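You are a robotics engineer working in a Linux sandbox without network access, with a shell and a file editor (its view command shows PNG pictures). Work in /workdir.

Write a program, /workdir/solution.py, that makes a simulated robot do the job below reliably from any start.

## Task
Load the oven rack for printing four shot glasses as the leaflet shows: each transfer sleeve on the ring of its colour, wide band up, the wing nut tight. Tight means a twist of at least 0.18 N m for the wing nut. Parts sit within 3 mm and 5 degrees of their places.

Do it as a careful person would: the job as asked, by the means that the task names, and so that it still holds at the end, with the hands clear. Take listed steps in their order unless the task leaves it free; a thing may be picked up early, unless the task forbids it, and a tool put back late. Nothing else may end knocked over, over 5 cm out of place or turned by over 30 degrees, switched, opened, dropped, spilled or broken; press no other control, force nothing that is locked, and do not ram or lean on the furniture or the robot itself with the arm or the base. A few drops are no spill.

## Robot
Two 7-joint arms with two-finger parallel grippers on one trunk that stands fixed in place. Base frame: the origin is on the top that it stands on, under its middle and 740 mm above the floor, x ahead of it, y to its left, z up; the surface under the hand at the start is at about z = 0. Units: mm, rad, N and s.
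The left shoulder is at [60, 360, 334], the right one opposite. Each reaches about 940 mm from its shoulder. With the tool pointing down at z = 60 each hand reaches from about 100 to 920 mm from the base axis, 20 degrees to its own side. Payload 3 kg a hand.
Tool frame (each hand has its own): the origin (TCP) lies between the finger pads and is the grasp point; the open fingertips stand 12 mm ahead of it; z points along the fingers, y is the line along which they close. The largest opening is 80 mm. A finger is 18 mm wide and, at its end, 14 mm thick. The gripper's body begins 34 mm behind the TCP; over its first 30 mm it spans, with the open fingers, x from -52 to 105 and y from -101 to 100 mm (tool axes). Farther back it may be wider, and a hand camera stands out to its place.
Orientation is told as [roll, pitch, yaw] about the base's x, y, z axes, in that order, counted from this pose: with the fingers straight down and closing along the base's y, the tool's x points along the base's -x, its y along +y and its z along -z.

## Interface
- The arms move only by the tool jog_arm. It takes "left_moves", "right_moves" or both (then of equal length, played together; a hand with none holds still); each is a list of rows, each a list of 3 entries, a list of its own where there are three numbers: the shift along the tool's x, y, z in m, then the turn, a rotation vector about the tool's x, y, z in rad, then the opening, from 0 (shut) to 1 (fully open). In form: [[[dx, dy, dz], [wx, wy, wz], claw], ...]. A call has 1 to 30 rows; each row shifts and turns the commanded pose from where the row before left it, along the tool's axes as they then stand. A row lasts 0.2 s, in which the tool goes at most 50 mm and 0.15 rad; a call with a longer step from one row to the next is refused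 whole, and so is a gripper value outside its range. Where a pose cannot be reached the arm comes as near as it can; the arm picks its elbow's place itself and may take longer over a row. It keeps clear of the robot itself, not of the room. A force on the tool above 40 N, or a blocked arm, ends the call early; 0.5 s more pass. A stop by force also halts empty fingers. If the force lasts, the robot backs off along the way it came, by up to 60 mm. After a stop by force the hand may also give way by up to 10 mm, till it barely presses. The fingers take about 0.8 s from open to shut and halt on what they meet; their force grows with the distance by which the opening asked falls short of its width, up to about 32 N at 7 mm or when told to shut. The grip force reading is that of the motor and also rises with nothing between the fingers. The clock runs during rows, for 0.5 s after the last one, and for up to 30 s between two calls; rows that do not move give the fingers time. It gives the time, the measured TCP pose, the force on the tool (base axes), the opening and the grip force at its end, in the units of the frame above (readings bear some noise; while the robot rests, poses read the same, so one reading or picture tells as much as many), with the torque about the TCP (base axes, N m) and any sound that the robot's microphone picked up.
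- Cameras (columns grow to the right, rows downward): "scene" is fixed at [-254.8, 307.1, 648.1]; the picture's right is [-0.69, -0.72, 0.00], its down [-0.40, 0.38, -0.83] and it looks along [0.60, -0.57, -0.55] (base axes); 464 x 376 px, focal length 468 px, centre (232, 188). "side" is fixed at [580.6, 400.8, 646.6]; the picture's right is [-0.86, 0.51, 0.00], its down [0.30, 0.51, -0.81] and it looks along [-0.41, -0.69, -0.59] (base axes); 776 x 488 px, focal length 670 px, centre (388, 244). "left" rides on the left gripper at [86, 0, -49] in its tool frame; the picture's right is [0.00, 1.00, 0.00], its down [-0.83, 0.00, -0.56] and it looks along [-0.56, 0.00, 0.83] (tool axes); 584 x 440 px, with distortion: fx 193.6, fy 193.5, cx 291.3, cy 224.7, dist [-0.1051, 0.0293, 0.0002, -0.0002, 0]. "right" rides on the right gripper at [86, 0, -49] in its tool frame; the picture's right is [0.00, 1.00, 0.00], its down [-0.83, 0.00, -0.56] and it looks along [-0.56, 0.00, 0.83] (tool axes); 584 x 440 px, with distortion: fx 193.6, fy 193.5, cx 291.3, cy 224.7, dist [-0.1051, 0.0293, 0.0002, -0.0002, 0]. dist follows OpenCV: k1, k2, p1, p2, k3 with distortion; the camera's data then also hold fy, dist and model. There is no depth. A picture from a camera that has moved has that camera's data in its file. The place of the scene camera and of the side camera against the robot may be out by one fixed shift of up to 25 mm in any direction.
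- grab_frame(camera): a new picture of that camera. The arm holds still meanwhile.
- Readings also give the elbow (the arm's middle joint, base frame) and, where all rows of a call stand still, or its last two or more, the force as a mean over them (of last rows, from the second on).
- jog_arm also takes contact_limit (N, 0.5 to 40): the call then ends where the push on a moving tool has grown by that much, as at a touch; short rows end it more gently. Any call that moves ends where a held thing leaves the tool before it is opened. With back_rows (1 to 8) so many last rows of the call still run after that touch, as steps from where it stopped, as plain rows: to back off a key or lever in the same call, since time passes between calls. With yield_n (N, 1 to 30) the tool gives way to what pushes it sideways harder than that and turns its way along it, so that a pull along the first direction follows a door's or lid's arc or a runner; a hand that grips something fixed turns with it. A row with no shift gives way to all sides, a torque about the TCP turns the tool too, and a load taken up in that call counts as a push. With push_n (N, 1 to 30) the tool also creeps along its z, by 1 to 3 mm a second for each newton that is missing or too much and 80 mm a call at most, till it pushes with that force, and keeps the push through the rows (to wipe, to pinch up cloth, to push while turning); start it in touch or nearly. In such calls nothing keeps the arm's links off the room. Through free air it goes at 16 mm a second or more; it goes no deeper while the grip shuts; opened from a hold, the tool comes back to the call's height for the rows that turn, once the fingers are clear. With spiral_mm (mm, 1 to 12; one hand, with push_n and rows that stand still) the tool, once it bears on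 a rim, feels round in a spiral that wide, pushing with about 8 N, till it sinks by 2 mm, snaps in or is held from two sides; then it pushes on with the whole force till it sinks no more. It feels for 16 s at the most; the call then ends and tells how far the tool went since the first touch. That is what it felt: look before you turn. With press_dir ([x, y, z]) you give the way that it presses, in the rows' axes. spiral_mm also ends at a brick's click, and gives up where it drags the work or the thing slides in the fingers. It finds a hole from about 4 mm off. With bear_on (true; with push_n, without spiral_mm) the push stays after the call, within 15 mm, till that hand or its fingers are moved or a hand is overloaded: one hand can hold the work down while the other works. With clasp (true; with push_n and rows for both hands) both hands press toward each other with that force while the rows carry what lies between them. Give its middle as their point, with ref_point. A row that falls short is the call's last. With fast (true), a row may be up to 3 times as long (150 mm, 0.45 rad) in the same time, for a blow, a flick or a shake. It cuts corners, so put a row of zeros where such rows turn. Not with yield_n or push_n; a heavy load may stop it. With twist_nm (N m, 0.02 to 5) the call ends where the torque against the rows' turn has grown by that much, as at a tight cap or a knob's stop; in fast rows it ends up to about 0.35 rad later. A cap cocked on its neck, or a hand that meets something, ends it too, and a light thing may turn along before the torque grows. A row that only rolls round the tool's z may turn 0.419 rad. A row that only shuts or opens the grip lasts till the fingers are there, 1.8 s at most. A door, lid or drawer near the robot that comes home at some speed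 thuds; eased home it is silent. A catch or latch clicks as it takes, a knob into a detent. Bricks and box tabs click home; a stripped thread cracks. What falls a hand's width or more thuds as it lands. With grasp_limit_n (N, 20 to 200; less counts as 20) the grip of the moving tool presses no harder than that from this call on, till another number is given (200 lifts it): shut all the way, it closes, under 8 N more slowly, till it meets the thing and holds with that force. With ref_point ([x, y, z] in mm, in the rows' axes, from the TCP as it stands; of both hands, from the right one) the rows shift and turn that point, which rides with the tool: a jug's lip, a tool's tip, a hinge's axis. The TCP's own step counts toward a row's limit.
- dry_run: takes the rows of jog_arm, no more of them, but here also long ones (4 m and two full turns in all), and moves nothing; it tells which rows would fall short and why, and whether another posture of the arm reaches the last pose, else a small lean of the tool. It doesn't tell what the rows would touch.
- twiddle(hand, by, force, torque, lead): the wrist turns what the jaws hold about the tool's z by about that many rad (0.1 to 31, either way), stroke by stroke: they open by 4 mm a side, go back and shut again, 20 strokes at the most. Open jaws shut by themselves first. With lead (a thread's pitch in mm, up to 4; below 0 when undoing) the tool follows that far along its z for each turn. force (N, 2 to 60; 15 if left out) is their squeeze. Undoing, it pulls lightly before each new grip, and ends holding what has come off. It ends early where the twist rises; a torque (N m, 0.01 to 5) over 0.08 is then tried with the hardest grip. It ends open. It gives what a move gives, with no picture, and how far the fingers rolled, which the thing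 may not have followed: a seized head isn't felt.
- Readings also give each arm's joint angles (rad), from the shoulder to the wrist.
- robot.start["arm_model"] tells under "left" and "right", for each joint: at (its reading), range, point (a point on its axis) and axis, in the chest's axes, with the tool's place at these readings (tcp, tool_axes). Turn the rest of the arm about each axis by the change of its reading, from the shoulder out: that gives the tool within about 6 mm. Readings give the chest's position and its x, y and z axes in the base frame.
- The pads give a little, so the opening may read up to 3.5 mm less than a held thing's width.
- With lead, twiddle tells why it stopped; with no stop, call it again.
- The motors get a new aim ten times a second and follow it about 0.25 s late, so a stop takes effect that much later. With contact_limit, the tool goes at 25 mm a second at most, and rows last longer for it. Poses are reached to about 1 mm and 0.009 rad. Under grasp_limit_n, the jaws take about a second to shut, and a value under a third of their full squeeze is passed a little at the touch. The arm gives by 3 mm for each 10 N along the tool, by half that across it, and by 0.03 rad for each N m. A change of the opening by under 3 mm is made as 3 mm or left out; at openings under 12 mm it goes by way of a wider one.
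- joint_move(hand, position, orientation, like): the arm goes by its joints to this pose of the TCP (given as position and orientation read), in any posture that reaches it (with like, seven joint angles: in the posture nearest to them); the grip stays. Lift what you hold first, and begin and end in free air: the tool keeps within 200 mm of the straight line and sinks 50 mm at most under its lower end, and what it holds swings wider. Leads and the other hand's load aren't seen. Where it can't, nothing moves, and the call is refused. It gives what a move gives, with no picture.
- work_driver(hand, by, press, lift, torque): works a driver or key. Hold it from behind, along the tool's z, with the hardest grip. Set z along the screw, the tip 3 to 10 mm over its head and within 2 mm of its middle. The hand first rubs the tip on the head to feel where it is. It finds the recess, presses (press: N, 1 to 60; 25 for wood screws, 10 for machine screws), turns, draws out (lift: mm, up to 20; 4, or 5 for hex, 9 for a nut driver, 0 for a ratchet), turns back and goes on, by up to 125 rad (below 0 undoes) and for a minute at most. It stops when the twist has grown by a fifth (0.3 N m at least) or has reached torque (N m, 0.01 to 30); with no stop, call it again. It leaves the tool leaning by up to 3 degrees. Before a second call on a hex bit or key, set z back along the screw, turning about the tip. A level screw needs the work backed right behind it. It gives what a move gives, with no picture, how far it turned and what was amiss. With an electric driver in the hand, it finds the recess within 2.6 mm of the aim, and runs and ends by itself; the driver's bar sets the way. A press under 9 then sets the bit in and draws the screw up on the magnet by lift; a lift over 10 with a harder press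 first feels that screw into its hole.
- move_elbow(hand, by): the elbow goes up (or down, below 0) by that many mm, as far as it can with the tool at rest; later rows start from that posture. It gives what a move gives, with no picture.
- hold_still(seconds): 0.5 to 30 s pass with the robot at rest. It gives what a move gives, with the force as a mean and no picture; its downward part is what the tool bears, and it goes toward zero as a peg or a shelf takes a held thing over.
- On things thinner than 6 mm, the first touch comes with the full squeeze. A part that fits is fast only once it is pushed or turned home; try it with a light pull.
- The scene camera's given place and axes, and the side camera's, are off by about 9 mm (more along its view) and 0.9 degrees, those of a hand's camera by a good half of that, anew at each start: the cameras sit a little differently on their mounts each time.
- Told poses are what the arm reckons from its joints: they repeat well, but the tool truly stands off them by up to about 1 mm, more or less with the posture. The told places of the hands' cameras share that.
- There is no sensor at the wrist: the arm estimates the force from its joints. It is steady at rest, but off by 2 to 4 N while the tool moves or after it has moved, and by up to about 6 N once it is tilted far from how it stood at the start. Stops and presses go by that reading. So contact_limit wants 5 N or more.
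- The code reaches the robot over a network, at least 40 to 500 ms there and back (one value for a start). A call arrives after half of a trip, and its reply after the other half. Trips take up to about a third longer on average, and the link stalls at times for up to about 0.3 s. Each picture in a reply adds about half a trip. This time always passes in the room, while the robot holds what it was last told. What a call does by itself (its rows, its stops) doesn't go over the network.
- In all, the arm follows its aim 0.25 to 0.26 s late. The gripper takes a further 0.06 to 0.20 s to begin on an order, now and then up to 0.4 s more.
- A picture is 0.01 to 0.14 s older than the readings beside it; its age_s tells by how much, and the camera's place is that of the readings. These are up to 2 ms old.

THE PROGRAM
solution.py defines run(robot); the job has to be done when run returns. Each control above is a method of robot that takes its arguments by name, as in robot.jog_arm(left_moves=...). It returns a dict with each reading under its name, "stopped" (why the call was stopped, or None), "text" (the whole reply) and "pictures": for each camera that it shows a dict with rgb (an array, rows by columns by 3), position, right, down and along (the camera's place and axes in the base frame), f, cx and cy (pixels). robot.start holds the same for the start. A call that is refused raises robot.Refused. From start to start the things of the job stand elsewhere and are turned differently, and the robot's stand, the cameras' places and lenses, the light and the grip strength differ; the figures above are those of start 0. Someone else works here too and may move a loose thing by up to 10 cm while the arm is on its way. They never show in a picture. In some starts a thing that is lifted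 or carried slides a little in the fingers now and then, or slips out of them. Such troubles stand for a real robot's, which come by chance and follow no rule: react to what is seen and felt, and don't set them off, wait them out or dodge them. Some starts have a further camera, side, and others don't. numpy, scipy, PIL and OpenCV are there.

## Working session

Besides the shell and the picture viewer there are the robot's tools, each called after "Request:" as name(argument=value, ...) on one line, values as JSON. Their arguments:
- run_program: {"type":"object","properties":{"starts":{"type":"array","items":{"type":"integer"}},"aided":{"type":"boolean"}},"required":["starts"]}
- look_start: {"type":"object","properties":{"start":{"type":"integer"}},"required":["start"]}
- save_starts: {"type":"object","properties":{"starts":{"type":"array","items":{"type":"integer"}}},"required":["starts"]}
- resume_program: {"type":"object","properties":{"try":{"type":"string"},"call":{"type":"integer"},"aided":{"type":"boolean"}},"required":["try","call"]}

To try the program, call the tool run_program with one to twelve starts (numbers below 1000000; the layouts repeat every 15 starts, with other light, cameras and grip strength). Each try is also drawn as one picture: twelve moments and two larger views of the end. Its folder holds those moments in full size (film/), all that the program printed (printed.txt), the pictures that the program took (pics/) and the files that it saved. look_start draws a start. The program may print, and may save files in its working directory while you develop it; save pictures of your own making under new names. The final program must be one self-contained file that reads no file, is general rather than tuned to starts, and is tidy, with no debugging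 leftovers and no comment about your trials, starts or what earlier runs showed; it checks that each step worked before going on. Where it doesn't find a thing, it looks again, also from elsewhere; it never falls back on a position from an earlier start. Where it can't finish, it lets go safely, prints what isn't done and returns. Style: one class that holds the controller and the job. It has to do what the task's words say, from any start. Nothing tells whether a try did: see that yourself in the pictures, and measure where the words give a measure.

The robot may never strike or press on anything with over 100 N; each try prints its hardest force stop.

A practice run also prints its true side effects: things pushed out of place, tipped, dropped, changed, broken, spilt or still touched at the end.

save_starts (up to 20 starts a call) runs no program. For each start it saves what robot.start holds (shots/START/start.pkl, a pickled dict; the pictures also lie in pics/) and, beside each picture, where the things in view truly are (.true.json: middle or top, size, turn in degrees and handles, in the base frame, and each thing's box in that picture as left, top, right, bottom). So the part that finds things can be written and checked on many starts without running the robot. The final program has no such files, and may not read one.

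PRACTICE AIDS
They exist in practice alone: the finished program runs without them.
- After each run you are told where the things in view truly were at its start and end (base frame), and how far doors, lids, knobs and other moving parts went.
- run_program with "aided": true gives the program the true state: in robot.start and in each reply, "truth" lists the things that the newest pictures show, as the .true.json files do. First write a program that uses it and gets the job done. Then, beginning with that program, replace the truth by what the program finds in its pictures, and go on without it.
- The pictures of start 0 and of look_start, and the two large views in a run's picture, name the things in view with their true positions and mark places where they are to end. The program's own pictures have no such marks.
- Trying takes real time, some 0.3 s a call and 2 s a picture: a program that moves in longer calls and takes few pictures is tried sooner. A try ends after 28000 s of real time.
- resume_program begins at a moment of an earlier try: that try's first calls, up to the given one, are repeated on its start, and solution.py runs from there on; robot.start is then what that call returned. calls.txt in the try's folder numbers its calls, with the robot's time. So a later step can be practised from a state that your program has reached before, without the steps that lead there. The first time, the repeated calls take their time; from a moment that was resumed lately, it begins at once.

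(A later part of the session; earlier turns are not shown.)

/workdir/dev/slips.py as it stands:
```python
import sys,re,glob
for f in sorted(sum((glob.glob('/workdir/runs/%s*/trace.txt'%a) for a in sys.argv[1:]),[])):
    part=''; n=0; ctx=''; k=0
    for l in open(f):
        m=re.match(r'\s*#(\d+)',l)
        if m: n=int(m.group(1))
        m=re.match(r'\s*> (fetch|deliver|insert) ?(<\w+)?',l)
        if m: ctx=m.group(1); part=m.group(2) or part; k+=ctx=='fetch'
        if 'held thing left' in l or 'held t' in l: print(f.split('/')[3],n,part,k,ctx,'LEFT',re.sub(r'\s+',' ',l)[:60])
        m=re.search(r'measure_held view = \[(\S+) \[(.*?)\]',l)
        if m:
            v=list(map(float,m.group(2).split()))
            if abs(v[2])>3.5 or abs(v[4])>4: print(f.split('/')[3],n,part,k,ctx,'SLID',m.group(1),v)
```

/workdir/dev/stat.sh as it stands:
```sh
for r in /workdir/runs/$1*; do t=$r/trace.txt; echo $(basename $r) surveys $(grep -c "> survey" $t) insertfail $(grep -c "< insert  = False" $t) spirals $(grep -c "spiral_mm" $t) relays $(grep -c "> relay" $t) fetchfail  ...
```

Request:
run_program(starts=[57,58,59,60,61,62,63,64,65,66,67,68], aided=true)

```text
start 57: the program ran to its end; ended at 739 s after 504 calls; force stops 0; side effects: none; picture: runs/034_start57/film.png
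truly, at the start (base frame, mm): oven rack middle [259.0, -403.0, 59.0], turned -93.0 degrees; white shot glass middle [229.0, -533.0, 40.0], turned -92.0 degrees; sunrise transfer sleeve middle [364.0, -609.0, 37.0], turned -84.0 degrees; silicone wrap middle [218.0, -250.0, 32.0], turned -88.0 degrees; white shot glass middle [292.0, -534.0, 40.0], turned -89.0 degrees; flower transfer sleeve middle [120.0, -576.0, 37.0], turned -43.0 degrees; silicone wrap middle [134.0, -160.0, 32.0], turned -78.0 degrees; white shot glass middle [443.0, -446.0, 40.0], turned -108.0 degrees; mountain transfer sleeve middle [457.0, -539.0, 37.0], turned -23.0 degrees; silicone wrap middle [321.0, -257.0, 32.0], turned -96.0 degrees; white shot glass middle [367.0, -528.0, 40.0], turned -90.0 degrees; wave transfer sleeve middle [288.0, -595.0, 37.0], turned 6.0 degrees; silicone wrap middle [280.0, -151.0, 32.0], turned -72.0 degrees; hold-down cross middle [429.0, -213.0, 8.0], turned -80.0 degrees; wing nut middle [429.0, -312.0, 11.0], turned -17.0 degrees; shipping label middle [412.0, -65.0, 75.0], turned -90.0 degrees
truly, at the end (base frame, mm): oven rack middle [284.0, -395.0, 59.0], turned -94.0 degrees; white shot glass middle [324.0, -441.0, 48.0], turned -126.0 degrees; sunrise transfer sleeve middle [244.0, -349.0, 45.0], turned -103.0 degrees; silicone wrap middle [324.0, -440.0, 40.0], turned -97.0 degrees; white shot glass middle [330.0, -356.0, 48.0], turned -161.0 degrees; flower transfer sleeve middle [238.0, -434.0, 45.0], turned -103.0 degrees; silicone wrap middle [329.0, -357.0, 40.0], turned -158.0 degrees; white shot glass middle [244.0, -349.0, 48.0], turned -127.0 degrees; mountain transfer sleeve middle [324.0, -441.0, 45.0], turned -102.0 degrees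; silicone wrap middle [238.0, -434.0, 40.0], turned -134.0 degrees; white shot glass middle [239.0, -434.0, 48.0], turned 161.0 degrees; wave transfer sleeve middle [329.0, -356.0, 45.0], turned 13.0 degrees; silicone wrap middle [244.0, -348.0, 40.0], turned -164.0 degrees; hold-down cross middle [285.0, -395.0, 96.0], turned -94.0 degrees; wing nut middle [284.0, -395.0, 115.0], turned -29.0 degrees
truly, parts that move: brown carton back bottom flap turns from 90 (shut) to 0 (open) degrees: 0 at the start, 0 to 0 on the way, 0 at the end
The rack is loaded and the wing nut is tight.

start 58: the program ran to its end; ended at 720 s after 499 calls; force stops 0; side effects: none; picture: runs/034_start58/film.png
truly, at the start (base frame, mm): oven rack middle [269.0, -391.0, 59.0], turned -89.0 degrees; white shot glass middle [228.0, -532.0, 40.0], turned -96.0 degrees; sunrise transfer sleeve middle [362.0, -598.0, 37.0], turned -90.0 degrees; silicone wrap middle [219.0, -258.0, 32.0], turned -92.0 degrees; white shot glass middle [290.0, -526.0, 40.0], turned -90.0 degrees; flower transfer sleeve middle [91.0, -480.0, 37.0], turned -92.0 degrees; silicone wrap middle [161.0, -162.0, 32.0], turned -93.0 degrees; white shot glass middle [439.0, -470.0, 40.0], turned -85.0 degrees; mountain transfer sleeve middle [442.0, -630.0, 37.0], turned -59.0 degrees; silicone wrap middle [297.0, -252.0, 32.0], turned -96.0 degrees; white shot glass middle [420.0, -526.0, 40.0], turned -92.0 degrees; wave transfer sleeve middle [258.0, -604.0, 37.0], turned -54.0 degrees; silicone wrap middle [293.0, -146.0, 32.0], turned -86.0 degrees; hold-down cross middle [419.0, -216.0, 8.0], turned -94.0 degrees; wing nut middle [426.0, -393.0, 11.0], turned 2.0 degrees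; shipping label middle [412.0, -65.0, 75.0], turned -90.0 degrees
truly, at the end (base frame, mm): oven rack middle [282.0, -383.0, 59.0], turned -97.0 degrees; white shot glass middle [329.0, -345.0, 48.0], turned -51.0 degrees; sunrise transfer sleeve middle [244.0, -334.0, 45.0], turned -87.0 degrees; silicone wrap middle [329.0, -344.0, 40.0], turned -113.0 degrees; white shot glass middle [319.0, -430.0, 48.0], turned -60.0 degrees; flower transfer sleeve middle [234.0, -420.0, 45.0], turned -92.0 degrees; silicone wrap middle [320.0, -430.0, 40.0], turned -97.0 degrees; white shot glass middle [244.0, -335.0, 48.0], turned -145.0 degrees; mountain transfer sleeve middle [319.0, -430.0, 45.0], turned 159.0 degrees; silicone wrap middle [244.0, -333.0, 40.0], turned -133.0 degrees; white shot glass middle [234.0, -419.0, 48.0], turned -2.0 degrees; wave transfer sleeve middle [329.0, -345.0, 45.0], turned -98.0 degrees; silicone wrap middle [234.0, -420.0, 40.0], turned -114.0 degrees; hold-down cross middle [282.0, -382.0, 96.0], turned -8.0 degrees; wing nut middle [282.0, -383.0, 115.0], turned -33.0 degrees
The rack is loaded and the wing nut is tight.

start 59: the program ran to its end; ended at 882 s after 564 calls; force stops 0; side effects: none; picture: runs/034_start59/film.png
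truly, at the start (base frame, mm): oven rack middle [255.0, -380.0, 59.0], turned -87.0 degrees; white shot glass middle [161.0, -513.0, 40.0], turned -75.0 degrees; sunrise transfer sleeve middle [366.0, -614.0, 37.0], turned -85.0 degrees; silicone wrap middle [223.0, -245.0, 32.0], turned -91.0 degrees; white shot glass middle [280.0, -516.0, 40.0], turned -86.0 degrees; flower transfer sleeve middle [162.0, -581.0, 37.0], turned -53.0 degrees; silicone wrap middle [200.0, -149.0, 32.0], turned -107.0 degrees; white shot glass middle [358.0, -534.0, 40.0], turned -93.0 degrees; mountain transfer sleeve middle [434.0, -626.0, 37.0], turned -46.0 degrees; silicone wrap middle [305.0, -245.0, 32.0], turned -92.0 degrees; white shot glass middle [446.0, -501.0, 40.0], turned -55.0 degrees; wave transfer sleeve middle [247.0, -594.0, 37.0], turned -63.0 degrees; silicone wrap middle [303.0, -154.0, 32.0], turned -86.0 degrees; hold-down cross middle [419.0, -244.0, 8.0], turned -92.0 degrees; wing nut middle [420.0, -429.0, 11.0], turned -5.0 degrees; shipping label middle [412.0, -65.0, 75.0], turned -90.0 degrees
truly, at the end (base frame, mm): oven rack middle [284.0, -391.0, 59.0], turned -87.0 degrees; white shot glass middle [328.0, -432.0, 48.0], turned 4.0 degrees; sunrise transfer sleeve middle [238.0, -351.0, 45.0], turned -83.0 degrees; silicone wrap middle [328.0, -431.0, 40.0], turned -99.0 degrees; white shot glass middle [324.0, -346.0, 48.0], turned -75.0 degrees; flower transfer sleeve middle [243.0, -437.0, 45.0], turned -131.0 degrees; silicone wrap middle [325.0, -346.0, 40.0], turned -175.0 degrees; white shot glass middle [244.0, -437.0, 48.0], turned 158.0 degrees; mountain transfer sleeve middle [328.0, -432.0, 45.0], turned -96.0 degrees; silicone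 wrap middle [242.0, -436.0, 40.0], turned -145.0 degrees; white shot glass middle [238.0, -350.0, 48.0], turned -76.0 degrees; wave transfer sleeve middle [325.0, -347.0, 45.0], turned -61.0 degrees; silicone wrap middle [238.0, -351.0, 40.0], turned -164.0 degrees; hold-down cross middle [284.0, -391.0, 96.0], turned 3.0 degrees; wing nut middle [284.0, -391.0, 115.0], turned -11.0 degrees
The rack is loaded and the wing nut is tight.

start 60: the program ran to its end; ended at 752 s after 555 calls; force stops 0; side effects: none; picture: runs/034_start60/film.png
truly, at the start (base frame, mm): oven rack middle [234.0, -286.0, 59.0], turned -90.0 degrees; white shot glass middle [179.0, -428.0, 40.0], turned -70.0 degrees; sunrise transfer sleeve middle [370.0, -455.0, 37.0], turned -89.0 degrees; silicone wrap middle [223.0, -147.0, 32.0], turned -76.0 degrees; white shot glass middle [292.0, -414.0, 40.0], turned -76.0 degrees; flower transfer sleeve middle [160.0, -494.0, 37.0], turned -84.0 degrees; silicone wrap middle [106.0, -93.0, 32.0], turned -85.0 degrees; white shot glass middle [446.0, -367.0, 40.0], turned -96.0 degrees; mountain transfer sleeve middle [464.0, -524.0, 37.0], turned -86.0 degrees; silicone wrap middle [299.0, -148.0, 32.0], turned -80.0 degrees; white shot glass middle [371.0, -392.0, 40.0], turned -81.0 degrees; wave transfer sleeve middle [302.0, -522.0, 37.0], turned -15.0 degrees; silicone wrap middle [275.0, -54.0, 32.0], turned -96.0 degrees; hold-down cross middle [456.0, -108.0, 8.0], turned -102.0 degrees; wing nut middle [369.0, -242.0, 11.0], turned -18.0 degrees; shipping label middle [412.0, 35.0, 75.0], turned -90.0 degrees
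truly, at the end (base frame, mm): oven rack middle [255.0, -265.0, 59.0], turned -89.0 degrees; white shot glass middle [297.0, -220.0, 48.0], turned 14.0 degrees; sunrise transfer sleeve middle [210.0, -222.0, 45.0], turned -81.0 degrees; silicone wrap middle [297.0, -221.0, 40.0], turned -82.0 degrees; white shot glass middle [298.0, -306.0, 48.0], turned -60.0 degrees; flower transfer sleeve middle [212.0, -308.0, 45.0], turned -117.0 degrees; silicone wrap middle [298.0, -307.0, 40.0], turned -45.0 degrees; white shot glass middle [212.0, -308.0, 48.0], turned 115.0 degrees; mountain transfer sleeve middle [298.0, -306.0, 45.0], turned -160.0 degrees; silicone wrap middle [210.0, -221.0, 40.0], turned -95.0 degrees; white shot glass middle [211.0, -222.0, 48.0], turned -94.0 degrees; wave transfer sleeve middle [297.0, -220.0, 45.0], turned -43.0 degrees; silicone wrap middle [212.0, -308.0, 40.0], turned -102.0 degrees; hold-down cross middle [255.0, -265.0, 96.0], turned 2.0 degrees; wing nut middle [255.0, -265.0, 115.0], turned -4.0 degrees
The rack is loaded and the wing nut is tight.

start 61: the program ran to its end; ended at 660 s after 509 calls; force stops 0; side effects: none; picture: runs/034_start61/film.png
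truly, at the start (base frame, mm): oven rack middle [291.0, -398.0, 59.0], turned -94.0 degrees; white shot glass middle [159.0, -516.0, 40.0], turned -101.0 degrees; sunrise transfer sleeve middle [362.0, -618.0, 37.0], turned -89.0 degrees; silicone wrap middle [179.0, -243.0, 32.0], turned -71.0 degrees; white shot glass middle [236.0, -532.0, 40.0], turned -91.0 degrees; flower transfer sleeve middle [109.0, -588.0, 37.0], turned -101.0 degrees; silicone wrap middle [209.0, -144.0, 32.0], turned -96.0 degrees; white shot glass middle [436.0, -427.0, 40.0], turned -63.0 degrees; mountain transfer sleeve middle [437.0, -595.0, 37.0], turned -39.0 degrees; silicone wrap middle [299.0, -257.0, 32.0], turned -101.0 degrees; white shot glass middle [454.0, -502.0, 40.0], turned -60.0 degrees; wave transfer sleeve middle [303.0, -536.0, 37.0], turned -28.0 degrees; silicone wrap middle [289.0, -176.0, 32.0], turned -61.0 degrees; hold-down cross middle [426.0, -220.0, 8.0], turned -96.0 degrees; wing nut middle [439.0, -345.0, 11.0], turned 4.0 degrees; shipping label middle [412.0, -65.0, 75.0], turned -90.0 degrees
truly, at the end (base frame, mm): oven rack middle [286.0, -395.0, 59.0], turned -95.0 degrees; white shot glass middle [326.0, -442.0, 48.0], turned -113.0 degrees; sunrise transfer sleeve middle [248.0, -349.0, 45.0], turned -106.0 degrees; silicone wrap middle [326.0, -441.0, 40.0], turned -89.0 degrees; white shot glass middle [333.0, -357.0, 48.0], turned -96.0 degrees; flower transfer sleeve middle [241.0, -433.0, 45.0], turned 166.0 degrees; silicone wrap middle [240.0, -434.0, 40.0], turned -125.0 degrees; white shot glass middle [240.0, -434.0, 48.0], turned 148.0 degrees; mountain transfer sleeve middle [325.0, -441.0, 45.0], turned -133.0 degrees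; silicone wrap middle [332.0, -356.0, 40.0], turned -136.0 degrees; white shot glass middle [247.0, -348.0, 48.0], turned -163.0 degrees; wave transfer sleeve middle [332.0, -356.0, 45.0], turned -17.0 degrees; silicone wrap middle [248.0, -349.0, 40.0], turned -166.0 degrees; hold-down cross middle [287.0, -395.0, 96.0], turned -3.0 degrees; wing nut middle [286.0, -395.0, 115.0], turned 141.0 degrees
The rack is loaded and the wing nut is tight.

start 62: the program ran to its end; ended at 686 s after 538 calls; force stops 0; side effects: none; picture: runs/034_start62/film.png
truly, at the start (base frame, mm): oven rack middle [239.0, -287.0, 59.0], turned -90.0 degrees; white shot glass middle [177.0, -419.0, 40.0], turned -105.0 degrees; sunrise transfer sleeve middle [303.0, -422.0, 37.0], turned -103.0 degrees; silicone wrap middle [237.0, -137.0, 32.0], turned -86.0 degrees; white shot glass middle [381.0, -329.0, 40.0], turned -99.0 degrees; flower transfer sleeve middle [218.0, -494.0, 37.0], turned -66.0 degrees; silicone wrap middle [101.0, -93.0, 32.0], turned -77.0 degrees; white shot glass middle [460.0, -367.0, 40.0], turned -110.0 degrees; mountain transfer sleeve middle [429.0, -486.0, 37.0], turned -58.0 degrees; silicone wrap middle [314.0, -138.0, 32.0], turned -77.0 degrees; white shot glass middle [371.0, -405.0, 40.0], turned -124.0 degrees; wave transfer sleeve middle [315.0, -494.0, 37.0], turned -20.0 degrees; silicone wrap middle [235.0, -46.0, 32.0], turned -90.0 degrees; hold-down cross middle [431.0, -116.0, 8.0], turned -93.0 degrees; wing nut middle [445.0, -304.0, 11.0], turned -2.0 degrees; shipping label middle [412.0, 35.0, 75.0], turned -90.0 degrees
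truly, at the end (base frame, mm): oven rack middle [271.0, -267.0, 59.0], turned -87.0 degrees; white shot glass middle [312.0, -223.0, 48.0], turned -11.0 degrees; sunrise transfer sleeve middle [225.0, -226.0, 45.0], turned -86.0 degrees; silicone wrap middle [316.0, -307.0, 40.0], turned -121.0 degrees; white shot glass middle [226.0, -226.0, 48.0], turned 9.0 degrees; flower transfer sleeve middle [229.0, -312.0, 45.0], turned -139.0 degrees; silicone wrap middle [311.0, -222.0, 40.0], turned 23.0 degrees; white shot glass middle [230.0, -312.0, 48.0], turned 95.0 degrees; mountain transfer sleeve middle [316.0, -308.0, 45.0], turned -114.0 degrees; silicone wrap middle [224.0, -226.0, 40.0], turned -82.0 degrees; white shot glass middle [316.0, -308.0, 48.0], turned -143.0 degrees; wave transfer sleeve middle [311.0, -222.0, 45.0], turned -25.0 degrees; silicone wrap middle [229.0, -312.0, 40.0], turned -132.0 degrees; hold-down cross middle [270.0, -267.0, 96.0], turned 93.0 degrees; wing nut middle [271.0, -267.0, 115.0], turned 134.0 degrees
The rack is loaded and the wing nut is tight.

start 63: the program ran to its end; ended at 731 s after 544 calls; force stops 0; side effects: none; picture: runs/034_start63/film.png
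truly, at the start (base frame, mm): oven rack middle [261.0, -397.0, 59.0], turned -90.0 degrees; sunrise transfer sleeve middle [359.0, -591.0, 37.0], turned -79.0 degrees; silicone wrap middle [229.0, -237.0, 32.0], turned -90.0 degrees; white shot glass middle [383.0, -430.0, 40.0], turned -91.0 degrees; flower transfer sleeve middle [209.0, -601.0, 37.0], turned -93.0 degrees; silicone wrap middle [117.0, -171.0, 32.0], turned -60.0 degrees; white shot glass middle [466.0, -409.0, 40.0], turned -71.0 degrees; mountain transfer sleeve middle [452.0, -551.0, 37.0], turned -60.0 degrees; silicone wrap middle [317.0, -263.0, 32.0], turned -82.0 degrees; white shot glass middle [450.0, -477.0, 40.0], turned -73.0 degrees; wave transfer sleeve middle [277.0, -615.0, 37.0], turned -49.0 degrees; silicone wrap middle [287.0, -151.0, 32.0], turned -73.0 degrees; hold-down cross middle [435.0, -229.0, 8.0], turned -83.0 degrees; wing nut middle [451.0, -331.0, 11.0], turned -10.0 degrees; shipping label middle [412.0, -65.0, 75.0], turned -90.0 degrees; label feeder middle [438.0, -65.0, 38.0], turned -90.0 degrees
truly, at the end (base frame, mm): oven rack middle [280.0, -378.0, 59.0], turned -88.0 degrees; white shot glass middle [324.0, -419.0, 48.0], turned -109.0 degrees; sunrise transfer sleeve middle [235.0, -337.0, 45.0], turned -84.0 degrees; silicone wrap middle [322.0, -333.0, 40.0], turned -125.0 degrees; white shot glass middle [321.0, -333.0, 48.0], turned -59.0 degrees; flower transfer sleeve middle [239.0, -422.0, 45.0], turned -173.0 degrees; silicone wrap middle [324.0, -419.0, 40.0], turned -162.0 degrees; white shot glass middle [236.0, -336.0, 48.0], turned 179.0 degrees; mountain transfer sleeve middle [324.0, -420.0, 45.0], turned -163.0 degrees; silicone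 wrap middle [240.0, -423.0, 40.0], turned -148.0 degrees; white shot glass middle [239.0, -423.0, 48.0], turned 132.0 degrees; wave transfer sleeve middle [322.0, -333.0, 45.0], turned -63.0 degrees; silicone wrap middle [235.0, -336.0, 40.0], turned -155.0 degrees; hold-down cross middle [280.0, -378.0, 96.0], turned 2.0 degrees; wing nut middle [280.0, -378.0, 115.0], turned 153.0 degrees
The rack is loaded and the wing nut is tight.

start 64: the program ran to its end; ended at 715 s after 562 calls; force stops 0; side effects: none; picture: runs/034_start64/film.png
truly, at the start (base frame, mm): oven rack middle [269.0, -400.0, 59.0], turned -92.0 degrees; white shot glass middle [128.0, -497.0, 40.0], turned -79.0 degrees; sunrise transfer sleeve middle [359.0, -607.0, 37.0], turned -94.0 degrees; silicone wrap middle [179.0, -263.0, 32.0], turned -100.0 degrees; white shot glass middle [286.0, -529.0, 40.0], turned -88.0 degrees; flower transfer sleeve middle [182.0, -627.0, 37.0], turned -102.0 degrees; silicone wrap middle [157.0, -143.0, 32.0], turned -91.0 degrees; white shot glass middle [407.0, -419.0, 40.0], turned -115.0 degrees; mountain transfer sleeve middle [449.0, -632.0, 37.0], turned -52.0 degrees; silicone wrap middle [277.0, -240.0, 32.0], turned -84.0 degrees; white shot glass middle [423.0, -515.0, 40.0], turned -64.0 degrees; wave transfer sleeve middle [347.0, -531.0, 37.0], turned -15.0 degrees; silicone wrap middle [268.0, -150.0, 32.0], turned -83.0 degrees; hold-down cross middle [422.0, -206.0, 8.0], turned -87.0 degrees; wing nut middle [445.0, -322.0, 11.0], turned -28.0 degrees; shipping label middle [412.0, -65.0, 75.0], turned -90.0 degrees
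truly, at the end (base frame, mm): oven rack middle [286.0, -394.0, 59.0], turned -92.0 degrees; white shot glass middle [327.0, -439.0, 48.0], turned -90.0 degrees; sunrise transfer sleeve middle [244.0, -349.0, 45.0], turned -111.0 degrees; silicone wrap middle [327.0, -438.0, 40.0], turned -129.0 degrees; white shot glass middle [330.0, -353.0, 48.0], turned -154.0 degrees; flower transfer sleeve middle [240.0, -435.0, 45.0], turned 143.0 degrees; silicone wrap middle [330.0, -354.0, 40.0], turned -140.0 degrees; white shot glass middle [240.0, -435.0, 48.0], turned 144.0 degrees; mountain transfer sleeve middle [327.0, -438.0, 45.0], turned 132.0 degrees; silicone wrap middle [239.0, -436.0, 40.0], turned -159.0 degrees; white shot glass middle [245.0, -349.0, 48.0], turned -154.0 degrees; wave transfer sleeve middle [330.0, -353.0, 45.0], turned -15.0 degrees; silicone wrap middle [244.0, -348.0, 40.0], turned -172.0 degrees; hold-down cross middle [286.0, -394.0, 96.0], turned -2.0 degrees; wing nut middle [286.0, -394.0, 115.0], turned 98.0 degrees
The rack is loaded and the wing nut is tight.

start 65: the program ran to its end; ended at 784 s after 564 calls; force stops 0; side effects: none; picture: runs/034_start65/film.png
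truly, at the start (base frame, mm): oven rack middle [245.0, -390.0, 59.0], turned -93.0 degrees; white shot glass middle [208.0, -525.0, 40.0], turned -97.0 degrees; sunrise transfer sleeve middle [363.0, -638.0, 37.0], turned -83.0 degrees; silicone wrap middle [220.0, -243.0, 32.0], turned -114.0 degrees; white shot glass middle [290.0, -532.0, 40.0], turned -94.0 degrees; flower transfer sleeve middle [171.0, -632.0, 37.0], turned -51.0 degrees; silicone wrap middle [169.0, -147.0, 32.0], turned -106.0 degrees; white shot glass middle [403.0, -463.0, 40.0], turned -78.0 degrees; mountain transfer sleeve middle [448.0, -568.0, 37.0], turned -65.0 degrees; silicone wrap middle [313.0, -253.0, 32.0], turned -97.0 degrees; white shot glass middle [377.0, -529.0, 40.0], turned -105.0 degrees; wave transfer sleeve middle [279.0, -599.0, 37.0], turned -47.0 degrees; silicone wrap middle [298.0, -154.0, 32.0], turned -82.0 degrees; hold-down cross middle [425.0, -210.0, 8.0], turned -84.0 degrees; wing nut middle [459.0, -346.0, 11.0], turned -53.0 degrees; shipping label middle [412.0, -65.0, 75.0], turned -90.0 degrees
truly, at the end (base frame, mm): oven rack middle [282.0, -381.0, 59.0], turned -92.0 degrees; white shot glass middle [323.0, -426.0, 48.0], turned -129.0 degrees; sunrise transfer sleeve middle [241.0, -338.0, 45.0], turned -103.0 degrees; silicone wrap middle [323.0, -425.0, 40.0], turned -133.0 degrees; white shot glass middle [326.0, -340.0, 48.0], turned -141.0 degrees; flower transfer sleeve middle [237.0, -422.0, 45.0], turned 156.0 degrees; silicone wrap middle [326.0, -341.0, 40.0], turned -136.0 degrees; white shot glass middle [236.0, -422.0, 48.0], turned -178.0 degrees; mountain transfer sleeve middle [323.0, -425.0, 45.0], turned 66.0 degrees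; silicone wrap middle [236.0, -421.0, 40.0], turned -146.0 degrees; white shot glass middle [241.0, -337.0, 48.0], turned -93.0 degrees; wave transfer sleeve middle [325.0, -340.0, 45.0], turned -127.0 degrees; silicone wrap middle [241.0, -339.0, 40.0], turned -146.0 degrees; hold-down cross middle [282.0, -381.0, 96.0], turned -2.0 degrees; wing nut middle [282.0, -381.0, 115.0], turned 118.0 degrees
The rack is loaded and the wing nut is tight.

start 66: the program ran to its end; ended at 858 s after 607 calls; force stops 0; side effects: none; picture: runs/034_start66/film.png
truly, at the start (base frame, mm): oven rack middle [237.0, -397.0, 59.0], turned -85.0 degrees; white shot glass middle [224.0, -534.0, 40.0], turned -97.0 degrees; sunrise transfer sleeve middle [365.0, -624.0, 37.0], turned -108.0 degrees; silicone wrap middle [176.0, -252.0, 32.0], turned -97.0 degrees; white shot glass middle [294.0, -531.0, 40.0], turned -83.0 degrees; flower transfer sleeve middle [156.0, -561.0, 37.0], turned -49.0 degrees; silicone wrap middle [234.0, -159.0, 32.0], turned -95.0 degrees; white shot glass middle [403.0, -406.0, 40.0], turned -85.0 degrees; mountain transfer sleeve middle [450.0, -617.0, 37.0], turned -38.0 degrees; silicone wrap middle [266.0, -240.0, 32.0], turned -107.0 degrees; white shot glass middle [394.0, -498.0, 40.0], turned -88.0 degrees; wave transfer sleeve middle [260.0, -609.0, 37.0], turned -50.0 degrees; silicone wrap middle [305.0, -165.0, 32.0], turned -90.0 degrees; hold-down cross middle [414.0, -226.0, 8.0], turned -96.0 degrees; wing nut middle [445.0, -345.0, 11.0], turned -17.0 degrees; leaflet middle [658.0, 175.0, 139.0], turned -90.0 degrees
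truly, at the end (base frame, mm): oven rack middle [277.0, -397.0, 59.0], turned -85.0 degrees; white shot glass middle [323.0, -436.0, 48.0], turned -115.0 degrees; sunrise transfer sleeve middle [231.0, -357.0, 45.0], turned -111.0 degrees; silicone wrap middle [324.0, -435.0, 40.0], turned -151.0 degrees; white shot glass middle [317.0, -351.0, 48.0], turned -85.0 degrees; flower transfer sleeve middle [238.0, -444.0, 45.0], turned -79.0 degrees; silicone wrap middle [237.0, -444.0, 40.0], turned -145.0 degrees; white shot glass middle [238.0, -443.0, 48.0], turned 166.0 degrees; mountain transfer sleeve middle [323.0, -436.0, 45.0], turned -102.0 degrees; silicone wrap middle [318.0, -349.0, 40.0], turned -110.0 degrees; white shot glass middle [232.0, -357.0, 48.0], turned -90.0 degrees; wave transfer sleeve middle [317.0, -350.0, 45.0], turned -91.0 degrees; silicone wrap middle [232.0, -356.0, 40.0], turned -58.0 degrees; hold-down cross middle [277.0, -396.0, 96.0], turned 6.0 degrees; wing nut middle [277.0, -397.0, 115.0], turned 139.0 degrees
The rack is loaded and the wing nut is tight.

start 67: the program ran to its end; ended at 1239 s after 732 calls; force stops 0; side effects: none; picture: runs/034_start67/film.png
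truly, at the start (base frame, mm): oven rack middle [255.0, -291.0, 59.0], turned -81.0 degrees; white shot glass middle [211.0, -423.0, 40.0], turned -88.0 degrees; sunrise transfer sleeve middle [434.0, -406.0, 37.0], turned -114.0 degrees; silicone wrap middle [104.0, -204.0, 32.0], turned -76.0 degrees; white shot glass middle [290.0, -426.0, 40.0], turned -90.0 degrees; flower transfer sleeve middle [181.0, -501.0, 37.0], turned -49.0 degrees; silicone wrap middle [118.0, -63.0, 32.0], turned -85.0 degrees; white shot glass middle [441.0, -341.0, 40.0], turned -79.0 degrees; mountain transfer sleeve middle [371.0, -494.0, 37.0], turned -80.0 degrees; silicone wrap middle [346.0, -138.0, 32.0], turned -78.0 degrees; white shot glass middle [509.0, -333.0, 40.0], turned -90.0 degrees; wave transfer sleeve middle [265.0, -536.0, 37.0], turned -31.0 degrees; silicone wrap middle [250.0, -89.0, 32.0], turned -108.0 degrees; hold-down cross middle [461.0, -130.0, 8.0], turned -85.0 degrees; wing nut middle [424.0, -261.0, 11.0], turned -49.0 degrees; shipping label middle [412.0, 35.0, 75.0], turned -90.0 degrees
truly, at the end (base frame, mm): oven rack middle [271.0, -290.0, 59.0], turned -81.0 degrees; white shot glass middle [307.0, -242.0, 48.0], turned -5.0 degrees; sunrise transfer sleeve middle [221.0, -254.0, 45.0], turned -161.0 degrees; silicone wrap middle [307.0, -243.0, 40.0], turned -95.0 degrees; white shot glass middle [320.0, -327.0, 48.0], turned -59.0 degrees; flower transfer sleeve middle [234.0, -339.0, 45.0], turned -132.0 degrees; silicone wrap middle [319.0, -325.0, 40.0], turned 37.0 degrees; white shot glass middle [222.0, -255.0, 48.0], turned -55.0 degrees; mountain transfer sleeve middle [319.0, -326.0, 45.0], turned -137.0 degrees; silicone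 wrap middle [235.0, -340.0, 40.0], turned 126.0 degrees; white shot glass middle [235.0, -339.0, 48.0], turned 83.0 degrees; wave transfer sleeve middle [306.0, -243.0, 45.0], turned -23.0 degrees; silicone wrap middle [222.0, -253.0, 40.0], turned -165.0 degrees; hold-down cross middle [271.0, -290.0, 96.0], turned 98.0 degrees; wing nut middle [271.0, -290.0, 115.0], turned -65.0 degrees
The rack is loaded and the wing nut is tight.

start 68: the program ran to its end; ended at 758 s after 559 calls; force stops 0; side effects: none; picture: runs/034_start68/film.png
truly, at the start (base frame, mm): oven rack middle [238.0, -386.0, 59.0], turned -93.0 degrees; white shot glass middle [198.0, -528.0, 40.0], turned -104.0 degrees; sunrise transfer sleeve middle [295.0, -527.0, 37.0], turned -104.0 degrees; silicone wrap middle [226.0, -246.0, 32.0], turned -90.0 degrees; white shot glass middle [395.0, -438.0, 40.0], turned -116.0 degrees; flower transfer sleeve middle [134.0, -516.0, 37.0], turned -87.0 degrees; silicone wrap middle [157.0, -185.0, 32.0], turned -89.0 degrees; white shot glass middle [475.0, -437.0, 40.0], turned -97.0 degrees; mountain transfer sleeve middle [501.0, -580.0, 37.0], turned -60.0 degrees; silicone wrap middle [306.0, -248.0, 32.0], turned -88.0 degrees; white shot glass middle [421.0, -504.0, 40.0], turned -109.0 degrees; wave transfer sleeve middle [330.0, -629.0, 37.0], turned -44.0 degrees; silicone wrap middle [259.0, -149.0, 32.0], turned -111.0 degrees; hold-down cross middle [437.0, -218.0, 8.0], turned -89.0 degrees; wing nut middle [412.0, -336.0, 11.0], turned -12.0 degrees; leaflet middle [658.0, 175.0, 139.0], turned -90.0 degrees
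truly, at the end (base frame, mm): oven rack middle [275.0, -371.0, 59.0], turned -93.0 degrees; white shot glass middle [315.0, -416.0, 48.0], turned -121.0 degrees; sunrise transfer sleeve middle [233.0, -326.0, 45.0], turned -55.0 degrees; silicone wrap middle [319.0, -329.0, 40.0], turned -114.0 degrees; white shot glass middle [319.0, -331.0, 48.0], turned -96.0 degrees; flower transfer sleeve middle [230.0, -413.0, 45.0], turned -112.0 degrees; silicone wrap middle [316.0, -415.0, 40.0], turned -126.0 degrees; white shot glass middle [233.0, -326.0, 48.0], turned 162.0 degrees; mountain transfer sleeve middle [315.0, -415.0, 45.0], turned 140.0 degrees; silicone wrap middle [230.0, -413.0, 40.0], turned -112.0 degrees; white shot glass middle [230.0, -412.0, 48.0], turned 129.0 degrees; wave transfer sleeve middle [319.0, -330.0, 45.0], turned -59.0 degrees; silicone wrap middle [232.0, -325.0, 40.0], turned 151.0 degrees; hold-down cross middle [274.0, -371.0, 96.0], turned -2.0 degrees; wing nut middle [275.0, -372.0, 115.0], turned -31.0 degrees
The rack is loaded and the wing nut is tight.
```

```bash
cd /workdir; bash dev/stat.sh 034; grep -h "< inspect" runs/034*/trace.txt | sed 's/ ([0-9]*s)//' | sort | uniq -c; python dev/slips.py 034 | head -40; grep -h "STOP" runs/034*/trace.txt | sed 's/.*STOP //' | sed 's/in row [0-9]* //' | cut -c1-90 | sort | uniq -c
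```

```text
034_start57 surveys 1 insertfail 0 spirals 0 relays 0 fetchfail 0 delivfail 0 stands 0 left 0 leant 0 blocked 0 fallen 0 tracebacks 0
034_start58 surveys 1 insertfail 0 spirals 0 relays 1 fetchfail 0 delivfail 0 stands 0 left 0 leant 0 blocked 0 fallen 0 tracebacks 0
034_start59 surveys 3 insertfail 0 spirals 0 relays 3 fetchfail 1 delivfail 0 stands 0 left 0 leant 0 blocked 0 fallen 0 tracebacks 0
034_start60 surveys 1 insertfail 0 spirals 0 relays 2 fetchfail 0 delivfail 0 stands 1 left 0 leant 0 blocked 0 fallen 0 tracebacks 0
034_start61 surveys 1 insertfail 0 spirals 0 relays 0 fetchfail 0 delivfail 0 stands 0 left 0 leant 0 blocked 0 fallen 0 tracebacks 0
034_start62 surveys 1 insertfail 0 spirals 0 relays 0 fetchfail 0 delivfail 0 stands 0 left 0 leant 0 blocked 0 fallen 0 tracebacks 0
034_start63 surveys 1 insertfail 0 spirals 0 relays 0 fetchfail 0 delivfail 0 stands 0 left 0 leant 0 blocked 0 fallen 0 tracebacks 0
034_start64 surveys 1 insertfail 0 spirals 0 relays 0 fetchfail 0 delivfail 0 stands 0 left 0 leant 0 blocked 0 fallen 0 tracebacks 0
034_start65 surveys 2 insertfail 0 spirals 0 relays 0 fetchfail 0 delivfail 0 stands 0 left 0 leant 0 blocked 0 fallen 0 tracebacks 0
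034_start66 surveys 1 insertfail 0 spirals 0 relays 1 fetchfail 0 delivfail 0 stands 0 left 0 leant 0 blocked 0 fallen 0 tracebacks 0
034_start67 surveys 4 insertfail 0 spirals 0 relays 1 fetchfail 1 delivfail 2 stands 2 left 1 leant 0 blocked 0 fallen 0 tracebacks 0
034_start68 surveys 2 insertfail 0 spirals 0 relays 0 fetchfail 1 delivfail 0 stands 0 left 0 leant 0 blocked 0 fallen 0 tracebacks 0
      1  < inspect  = False
     47  < inspect  = True
034_start57 306 <wrap 11 fetch SLID 0.47 [1.08, -0.98, 5.72, -1.07, 0.1, -0.0]
034_start57 310 <wrap 11 insert SLID 0.66 [0.23, -0.06, -5.79, 2.29, 0.96, -0.0]
034_start58 263 <wrap 9 fetch SLID 0.44 [-0.03, -1.44, 6.97, -0.36, -1.01, -0.0]
034_start58 266 <wrap 9 insert SLID 0.52 [0.84, -0.65, -5.31, 1.35, 0.9, -0.0]
034_start59 146 <glass 4 insert SLID 0.54 [0.81, 0.41, -3.82, -0.66, 3.76, 0.0]
034_start65 286 <wrap 9 insert SLID 0.43 [0.65, 0.66, 4.39, 0.47, 1.14, 0.0]
034_start65 357 <wrap 12 fetch SLID 0.47 [1.96, 0.08, 4.11, 1.2, 1.53, 0.0]
034_start65 360 <wrap 12 insert SLID 0.57 [0.27, 2.01, -4.6, -2.36, 0.27, 0.0]
034_start66 77 <glass 2 insert SLID 0.52 [1.33, -0.65, -5.0, 0.59, 0.52, -0.0]
034_start67 154 <sleeve 5 deliver LEFT  #154 joint r t244 [461.2, -331.3, 182.0] [1, 32, 69] F [0.4
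     41 stopped (left hand): the torque grew by the amount asked; the commanded pose is now the me
     98 stopped (right hand): the force on the tool changed by as much as was asked; the commanded
      1 stopped (right hand): the held thing left the tool; the commanded pose is now the measured
```

```bash
cd /workdir; grep -n "^ *> \(survey\|transfer\|relay\|plan_clear\)\|< \(transfer\|fetch\|deliver\|insert\|inspect\|sight\)[^=]*= False\|TRUTH.*tilt [1-9][0-9]\|held thing left\|spot_fallen\|plan_next.*None" runs/034_start67/trace.txt | cut -c1-230 | head -60
```

```text
4:> survey 
64:  > transfer <glass [ 508.55 -333.64    0.  ] y0 q0.95> <glass [ 234.52 -339.53    8.  ] y9 @pink> {sort={height=80.00 radius=19.00 hold=70.00 opening=54.00 width=37.30 entry=38.00 seat=8.00 aside=0.00 squeeze=0.00 release=8.00
125:  > transfer <glass [ 440.59 -341.31   -0.  ] y-0 q1.03> <glass [ 221.83 -254.32    8.78] y9 @orange> {sort={height=80.00 radius=19.00 hold=70.00 opening=54.00 width=37.30 entry=38.00 seat=8.00 aside=0.00 squeeze=0.00 release=
181:  > transfer <glass [ 290.  -426.2   -0. ] y0 q0.99> <glass [ 319.62 -326.25    8.89] y9 @green> {sort={height=80.00 radius=19.00 hold=70.00 opening=54.00 width=37.30 entry=38.00 seat=8.00 aside=0.00 squeeze=0.00 release=8.00 
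232:  > transfer <glass [ 210.6  -423.29    0.  ] y0 q1.01> <glass [ 306.97 -241.68    8.87] y9 @blue> {sort={height=80.00 radius=19.00 hold=70.00 opening=54.00 width=37.30 entry=38.00 seat=8.00 aside=0.00 squeeze=0.00 release=8.0
309:  > transfer <sleeve:orange [ 434.22 -406.65   -0.  ] y-0 q0.87> <sleeve [ 221.71 -254.26    8.72] y9 @orange> {sort={height=74.00 radius=20.50 hold=66.00 opening=56.00 width=41.00 entry=88.00 seat=8.00 aside=0.00 squeeze=39.5
330:      #154 joint r t244 [461.2, -331.3, 182.0] [1, 32, 69] F [0.4, -0.5, 1.2] Tz 0.07 w 39.6 0.1 q [-1.3, -0.5, 1.6, 2.5, 0.1, 1.0, -1.1]  STOP stopped (right hand): the held thing left the tool; the commanded pose is now the 
332:   < deliver  = False
334:  < transfer  = False (9s)
336: > survey sleeve
376:  > transfer <sleeve:orange [ 455.94 -357.54    0.  ] y0 q0.87> <sleeve [ 221.81 -254.59    8.72] y9 @orange> {sort={height=74.00 radius=20.50 hold=66.00 opening=56.00 width=41.00 entry=88.00 seat=8.00 aside=0.00 squeeze=39.50
427:  > transfer <sleeve:green [ 371.38 -495.76    0.  ] y0 q0.88> <sleeve [ 319.6  -326.67    9.12] y9 @green> {sort={height=74.00 radius=20.50 hold=66.00 opening=56.00 width=41.00 entry=88.00 seat=8.00 aside=0.00 squeeze=39.50 r
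438:    < sight <sleeve:green [ 370.77 -494.54    0.  ] y0 q0.88> = False
442:   < fetch  = False (5s)
444:  < transfer  = False (5s)
446: > survey sleeve
486:  > transfer <sleeve:green [ 403.02 -555.75    0.  ] y-0 q0.88> <sleeve [ 319.58 -326.76    9.12] y9 @green> {sort={height=74.00 radius=20.50 hold=66.00 opening=56.00 width=41.00 entry=88.00 seat=8.00 aside=0.00 squeeze=39.50 
550:  > transfer <sleeve:blue [ 264.72 -538.47    0.  ] y0 q0.85> <sleeve [ 306.78 -241.89    9.11] y9 @blue> {sort={height=74.00 radius=20.50 hold=66.00 opening=56.00 width=41.00 entry=88.00 seat=8.00 aside=0.00 squeeze=39.50 rel
598:   > relay <sleeve:pink [ 179.69 -503.45    0.  ] y-0 q0.89> <sleeve [ 234.53 -339.7     9.04] y9 @pink> 0.33
605:  > transfer <sleeve:pink [ 179.69 -503.45    0.  ] y-0 q0.89> <sleeve [ 490. -265.    0.] y12> {sort={height=74.00 radius=20.50 hold=66.00 opening=56.00 width=41.00 entry=88.00 seat=8.00 aside=0.00 squeeze=39.50 release=8.00 
647:  > transfer <sleeve:pink [ 490.02 -264.04    0.  ] y102 q0.89> <sleeve [ 234.53 -339.7     9.04] y9 @pink> {sort={height=74.00 radius=20.50 hold=66.00 opening=56.00 width=41.00 entry=88.00 seat=8.00 aside=0.00 squeeze=39.50 r
723:  > transfer <wrap [ 346.26 -137.63    0.  ] y0 q1.00> <wrap [ 234.82 -339.6     9.46] y9 @pink> {sort={height=64.00 radius=26.00 hold=58.00 opening=18.00 width=6.30 entry=88.00 seat=8.00 aside=24.00 squeeze=0.00 release=46.00
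787:  > transfer <wrap [249.27 -89.08   0.  ] y0 q0.96> <wrap [ 221.75 -254.42    9.82] y9 @orange> {sort={height=64.00 radius=26.00 hold=58.00 opening=18.00 width=6.30 entry=88.00 seat=8.00 aside=24.00 squeeze=0.00 release=46.00 
818:   < deliver  = False (5s)
833:  < transfer  = False (17s)
835: > survey wrap
874:  > transfer <wrap [248.3  -88.52   0.  ] y-0 q0.94> <wrap [ 221.8  -254.59    9.82] y9 @orange> {sort={height=64.00 radius=26.00 hold=58.00 opening=18.00 width=6.30 entry=88.00 seat=8.00 aside=24.00 squeeze=0.00 release=46.00
929:  > transfer <wrap [116.88 -62.41   0.  ] y-0 q1.01> <wrap [ 319.66 -326.35    9.9 ] y9 @green> {sort={height=64.00 radius=26.00 hold=58.00 opening=18.00 width=6.30 entry=88.00 seat=8.00 aside=24.00 squeeze=0.00 release=46.00 
990:  > transfer <wrap [ 103.3  -203.75    0.  ] y-0 q1.05> <wrap [ 306.85 -241.57    9.9 ] y9 @blue> {sort={height=64.00 radius=26.00 hold=58.00 opening=18.00 width=6.30 entry=88.00 seat=8.00 aside=24.00 squeeze=0.00 release=46.0
1080:  > transfer <cross [ 461.74 -129.52    0.  ] y50 q1.04> <cross [ 270.47 -290.57   89.7 ] y54 @rod> {sort={height=16.00 radius=13.00 hold=16.00 opening=40.00 width=25.00 entry=118.00 seat=88.00 aside=0.00 squeeze=0.00 release
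1151:  > transfer <cross [ 270.45 -290.15   89.7 ] y-115 q1.04 @rod> <cross [ 270.41 -290.47   89.49] y54 @rod> {sort={height=16.00 radius=13.00 hold=16.00 opening=40.00 width=25.00 entry=118.00 seat=88.00 aside=0.00 squeeze=0.00 
1241:  > transfer <nut [ 424.63 -261.01    0.  ] y130 q0.78> <nut [ 270.8  -290.34  113.05] y9 @rod> {sort={height=22.00 radius=9.00 hold=13.00 opening=34.00 width=17.00 entry=118.00 seat=111.00 aside=0.00 squeeze=0.00 release=111
```

```bash
cd /workdir; sed -n '806,819p;1128,1152p' runs/034_start67/trace.txt | cut -c1-250; grep -l "inspect  = False" runs/034*/trace.txt; r=$(grep -l "inspect  = False" runs/034*/trace.txt); grep -B14 -A3 "inspect  = False" $r | grep -v "#" | cut -c1-200; grep "< move_rack\|TRUTH oven" $r | cut -c1-150 | tail -4
```

```text
   < fetch  = True (7s)
   > deliver <wrap [249.54 -90.     0.  ] y0 q0.96> <wrap [ 221.75 -254.42    9.82] y9 @orange> {yaw=0.54 pitch=0.59 ease=0.89 hover=[ 256.   -233.75  118.  ]} 0.15
      #376 joint r t623 [452.3, -218.0, 260.0] [33, 28, 9] F [1.0, 0.7, -1.8] Tz 0.18 w 6.3 25.0 q [1.7, 0.2, -1.7, 2.3, 0.7, 1.5, -0.3]   
      REFUSED joint_move [245.99252869618965, -211.75816454084375, 180.1451878627752] it found no way there; nothing moved
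      REFUSED joint_move [306.54896646514555, -109.94306814927143, 340.1497171658695] it found no way there; nothing moved
      REFUSED joint_move [376.89766065921276, -146.78373745860569, 269.5978805294212] it found no way there; nothing moved
      REFUSED joint_move [245.99252869618965, -211.75816454084375, 180.1451878627752] it found no way there; nothing moved
      REFUSED joint_move [306.54896646514555, -109.94306814927143, 340.1497171658695] it found no way there; nothing moved
      REFUSED joint_move [376.89766065921276, -146.78373745860569, 269.5978805294212] it found no way there; nothing moved
      REFUSED joint_move [245.99252869618965, -211.75816454084375, 180.1451878627752] it found no way there; nothing moved
      REFUSED joint_move [306.54896646514555, -109.94306814927143, 340.1497171658695] it found no way there; nothing moved
      REFUSED joint_move [376.89766065921276, -146.78373745860569, 269.5978805294212] it found no way there; nothing moved
   < deliver  = False (5s)
   > deliver <wrap [249.54 -90.     0.  ] y0 q0.96> <wrap [249.54 -90.     0.  ] y0 q0.96> {yaw=0.39 pitch=0.59 ease=1.33 hover=[286.22 -73.78 107.  ]} 0.00
        TRUTH hold-down cross [270.0, -291.0, 96.0] yaw 110.0 tilt 0 [88.0, 104.0]
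    < refit <cross [ 270.45 -290.15   89.7 ] y188> [view] = <cross [ 269.77 -290.97   89.7 ] y-173 q0.28>
    < refit <cross [ 270.45 -290.15   89.7 ] y193> [view] = <cross [ 269.8  -290.99   89.7 ] y-165 q0.33>
    < refit <cross [ 270.45 -290.15   89.7 ] y199> [view] = <cross [ 269.79 -291.06   89.7 ] y-161 q0.31>
    < refit <cross [ 270.45 -290.15   89.7 ] y205> [view] = <cross [ 269.8  -291.06   89.7 ] y-154 q0.32>
    < refit <cross [ 270.45 -290.15   89.7 ] y211> [view] = <cross [ 269.8  -291.06   89.7 ] y-150 q0.29>
    < refit <cross [ 270.45 -290.15   89.7 ] y216> [view] = <cross [ 269.73 -291.04   89.7 ] y-143 q0.31>
    < refit <cross [ 270.45 -290.15   89.7 ] y222> [view] = <cross [ 269.83 -290.85   89.7 ] y-137 q0.36>
    < refit <cross [ 270.45 -290.15   89.7 ] y228> [view] = <cross [ 269.83 -290.96   89.7 ] y-135 q0.36>
    < refit <cross [ 270.45 -290.15   89.7 ] y234> [view] = <cross [ 269.75 -290.98   89.7 ] y-127 q0.29>
    < refit <cross [ 270.45 -290.15   89.7 ] y239> [view] = <cross [ 269.71 -290.92   89.7 ] y-119 q0.34>
    < refit <cross [ 270.45 -290.15   89.7 ] y245> [view] = <cross [ 269.82 -291.02   89.7 ] y-115 q0.78>
    < refit <cross [ 270.45 -290.15   89.7 ] y251> [view] = <cross [ 269.79 -291.03   89.7 ] y-111 q0.27>
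    < refit <cross [ 270.45 -290.15   89.7 ] y256> [view] = <cross [ 269.85 -291.     89.7 ] y-105 q0.27>
    < refit <cross [ 270.45 -290.15   89.7 ] y262> [view] = <cross [ 269.77 -291.     89.7 ] y-97 q0.28>
    < refit <cross [ 270.45 -290.15   89.7 ] y268> [view] = <cross [ 269.79 -291.08   89.7 ] y-91 q0.28>
    < refit <cross [ 270.45 -290.15   89.7 ] y274> [view] = <cross [ 269.76 -291.01   89.7 ] y-86 q0.28>
   < deliver  = True (12s)
  < transfer  = True (19s)
 < load_next cross = True (20s)
  > plan_next cross
   < plan_transfer <cross [ 270.45 -290.15   89.7 ] y-115 q1.04 @rod> <cross [ 270.41 -290.47   89.49] y54 @rod> = {sort={height=16.00 radius=13.00 hold=16.00 opening=40.00 width=25.00 entry=118.00 seat=88.00 aside=0.00 squeeze=0.00 release=88.00 fol
  < plan_next  = [<cross [ 270.45 -290.15   89.7 ] y-115 q1.04 @rod> <cross [ 270.41 -290.47   89.49] y54 @rod> {sort={height=16.00 radius=13.00 hold=16.00 opening=40.00 width=25.00 entry=118.00 seat=88.00 aside=0.00 squeeze=0.00 release=88.00 fold=4
  > transfer <cross [ 270.45 -290.15   89.7 ] y-115 q1.04 @rod> <cross [ 270.41 -290.47   89.49] y54 @rod> {sort={height=16.00 radius=13.00 hold=16.00 opening=40.00 width=25.00 entry=118.00 seat=88.00 aside=0.00 squeeze=0.00 release=88.00 fold=4 soft
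   > fetch <cross [ 270.45 -290.15   89.7 ] y-115 q1.04 @rod> {sort={height=16.00 radius=13.00 hold=16.00 opening=40.00 width=25.00 entry=118.00 seat=88.00 aside=0.00 squeeze=0.00 release=88.00 fold=4 soft=False} pitch=0.59 side=0 rank=0 pick={yaw=0.
runs/034_start65/trace.txt
  < views_from [[30 -40 260 -45 40] [90 0 250 0 52] [10 0 230 0 30] [30 50 260 55 40]] [ 282.01 -382.14   -0.1 ] = [view view view view] (5s)
   < refit <wrap [ 240.78 -336.89    7.34] y-70 q0.84 @orange> [view view view view] = <wrap [ 240.42 -338.8     6.66] y-70 q0.37 @orange>
  < shows <wrap [ 240.78 -336.89    7.34] y-70 q0.84 @orange> [view view view view] = True
   < refit <wrap [ 237.   -423.44    8.31] y-40 q0.83 @pink> [view view view view] = <wrap [ 236.61 -422.03    8.39] y-40 q0.51 @pink>
  < shows <wrap [ 237.   -423.44    8.31] y-40 q0.83 @pink> [view view view view] = True
   < refit <wrap [ 325.89 -341.18    7.13] y-25 q0.93 @blue> [view view view view] = <wrap [ 325.58 -341.67    8.73] y-25 q0.45 @blue>
  < shows <wrap [ 325.89 -341.18    7.13] y-25 q0.93 @blue> [view view view view] = True
   < refit <wrap [ 323.48 -427.06    8.1 ] y-25 q0.89 @green> [view view view view] = <wrap [ 323.88 -428.3     5.41] y-25 q0.34 @green>
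  < shows <wrap [ 323.48 -427.06    8.1 ] y-25 q0.89 @green> [view view view view] = False
 < inspect  = False (5s)
 > survey wrap
        TRUTH oven rack [282.0, -381.0, 59.0] yaw -92.0 tilt 0 [0.0, 118.0]
```

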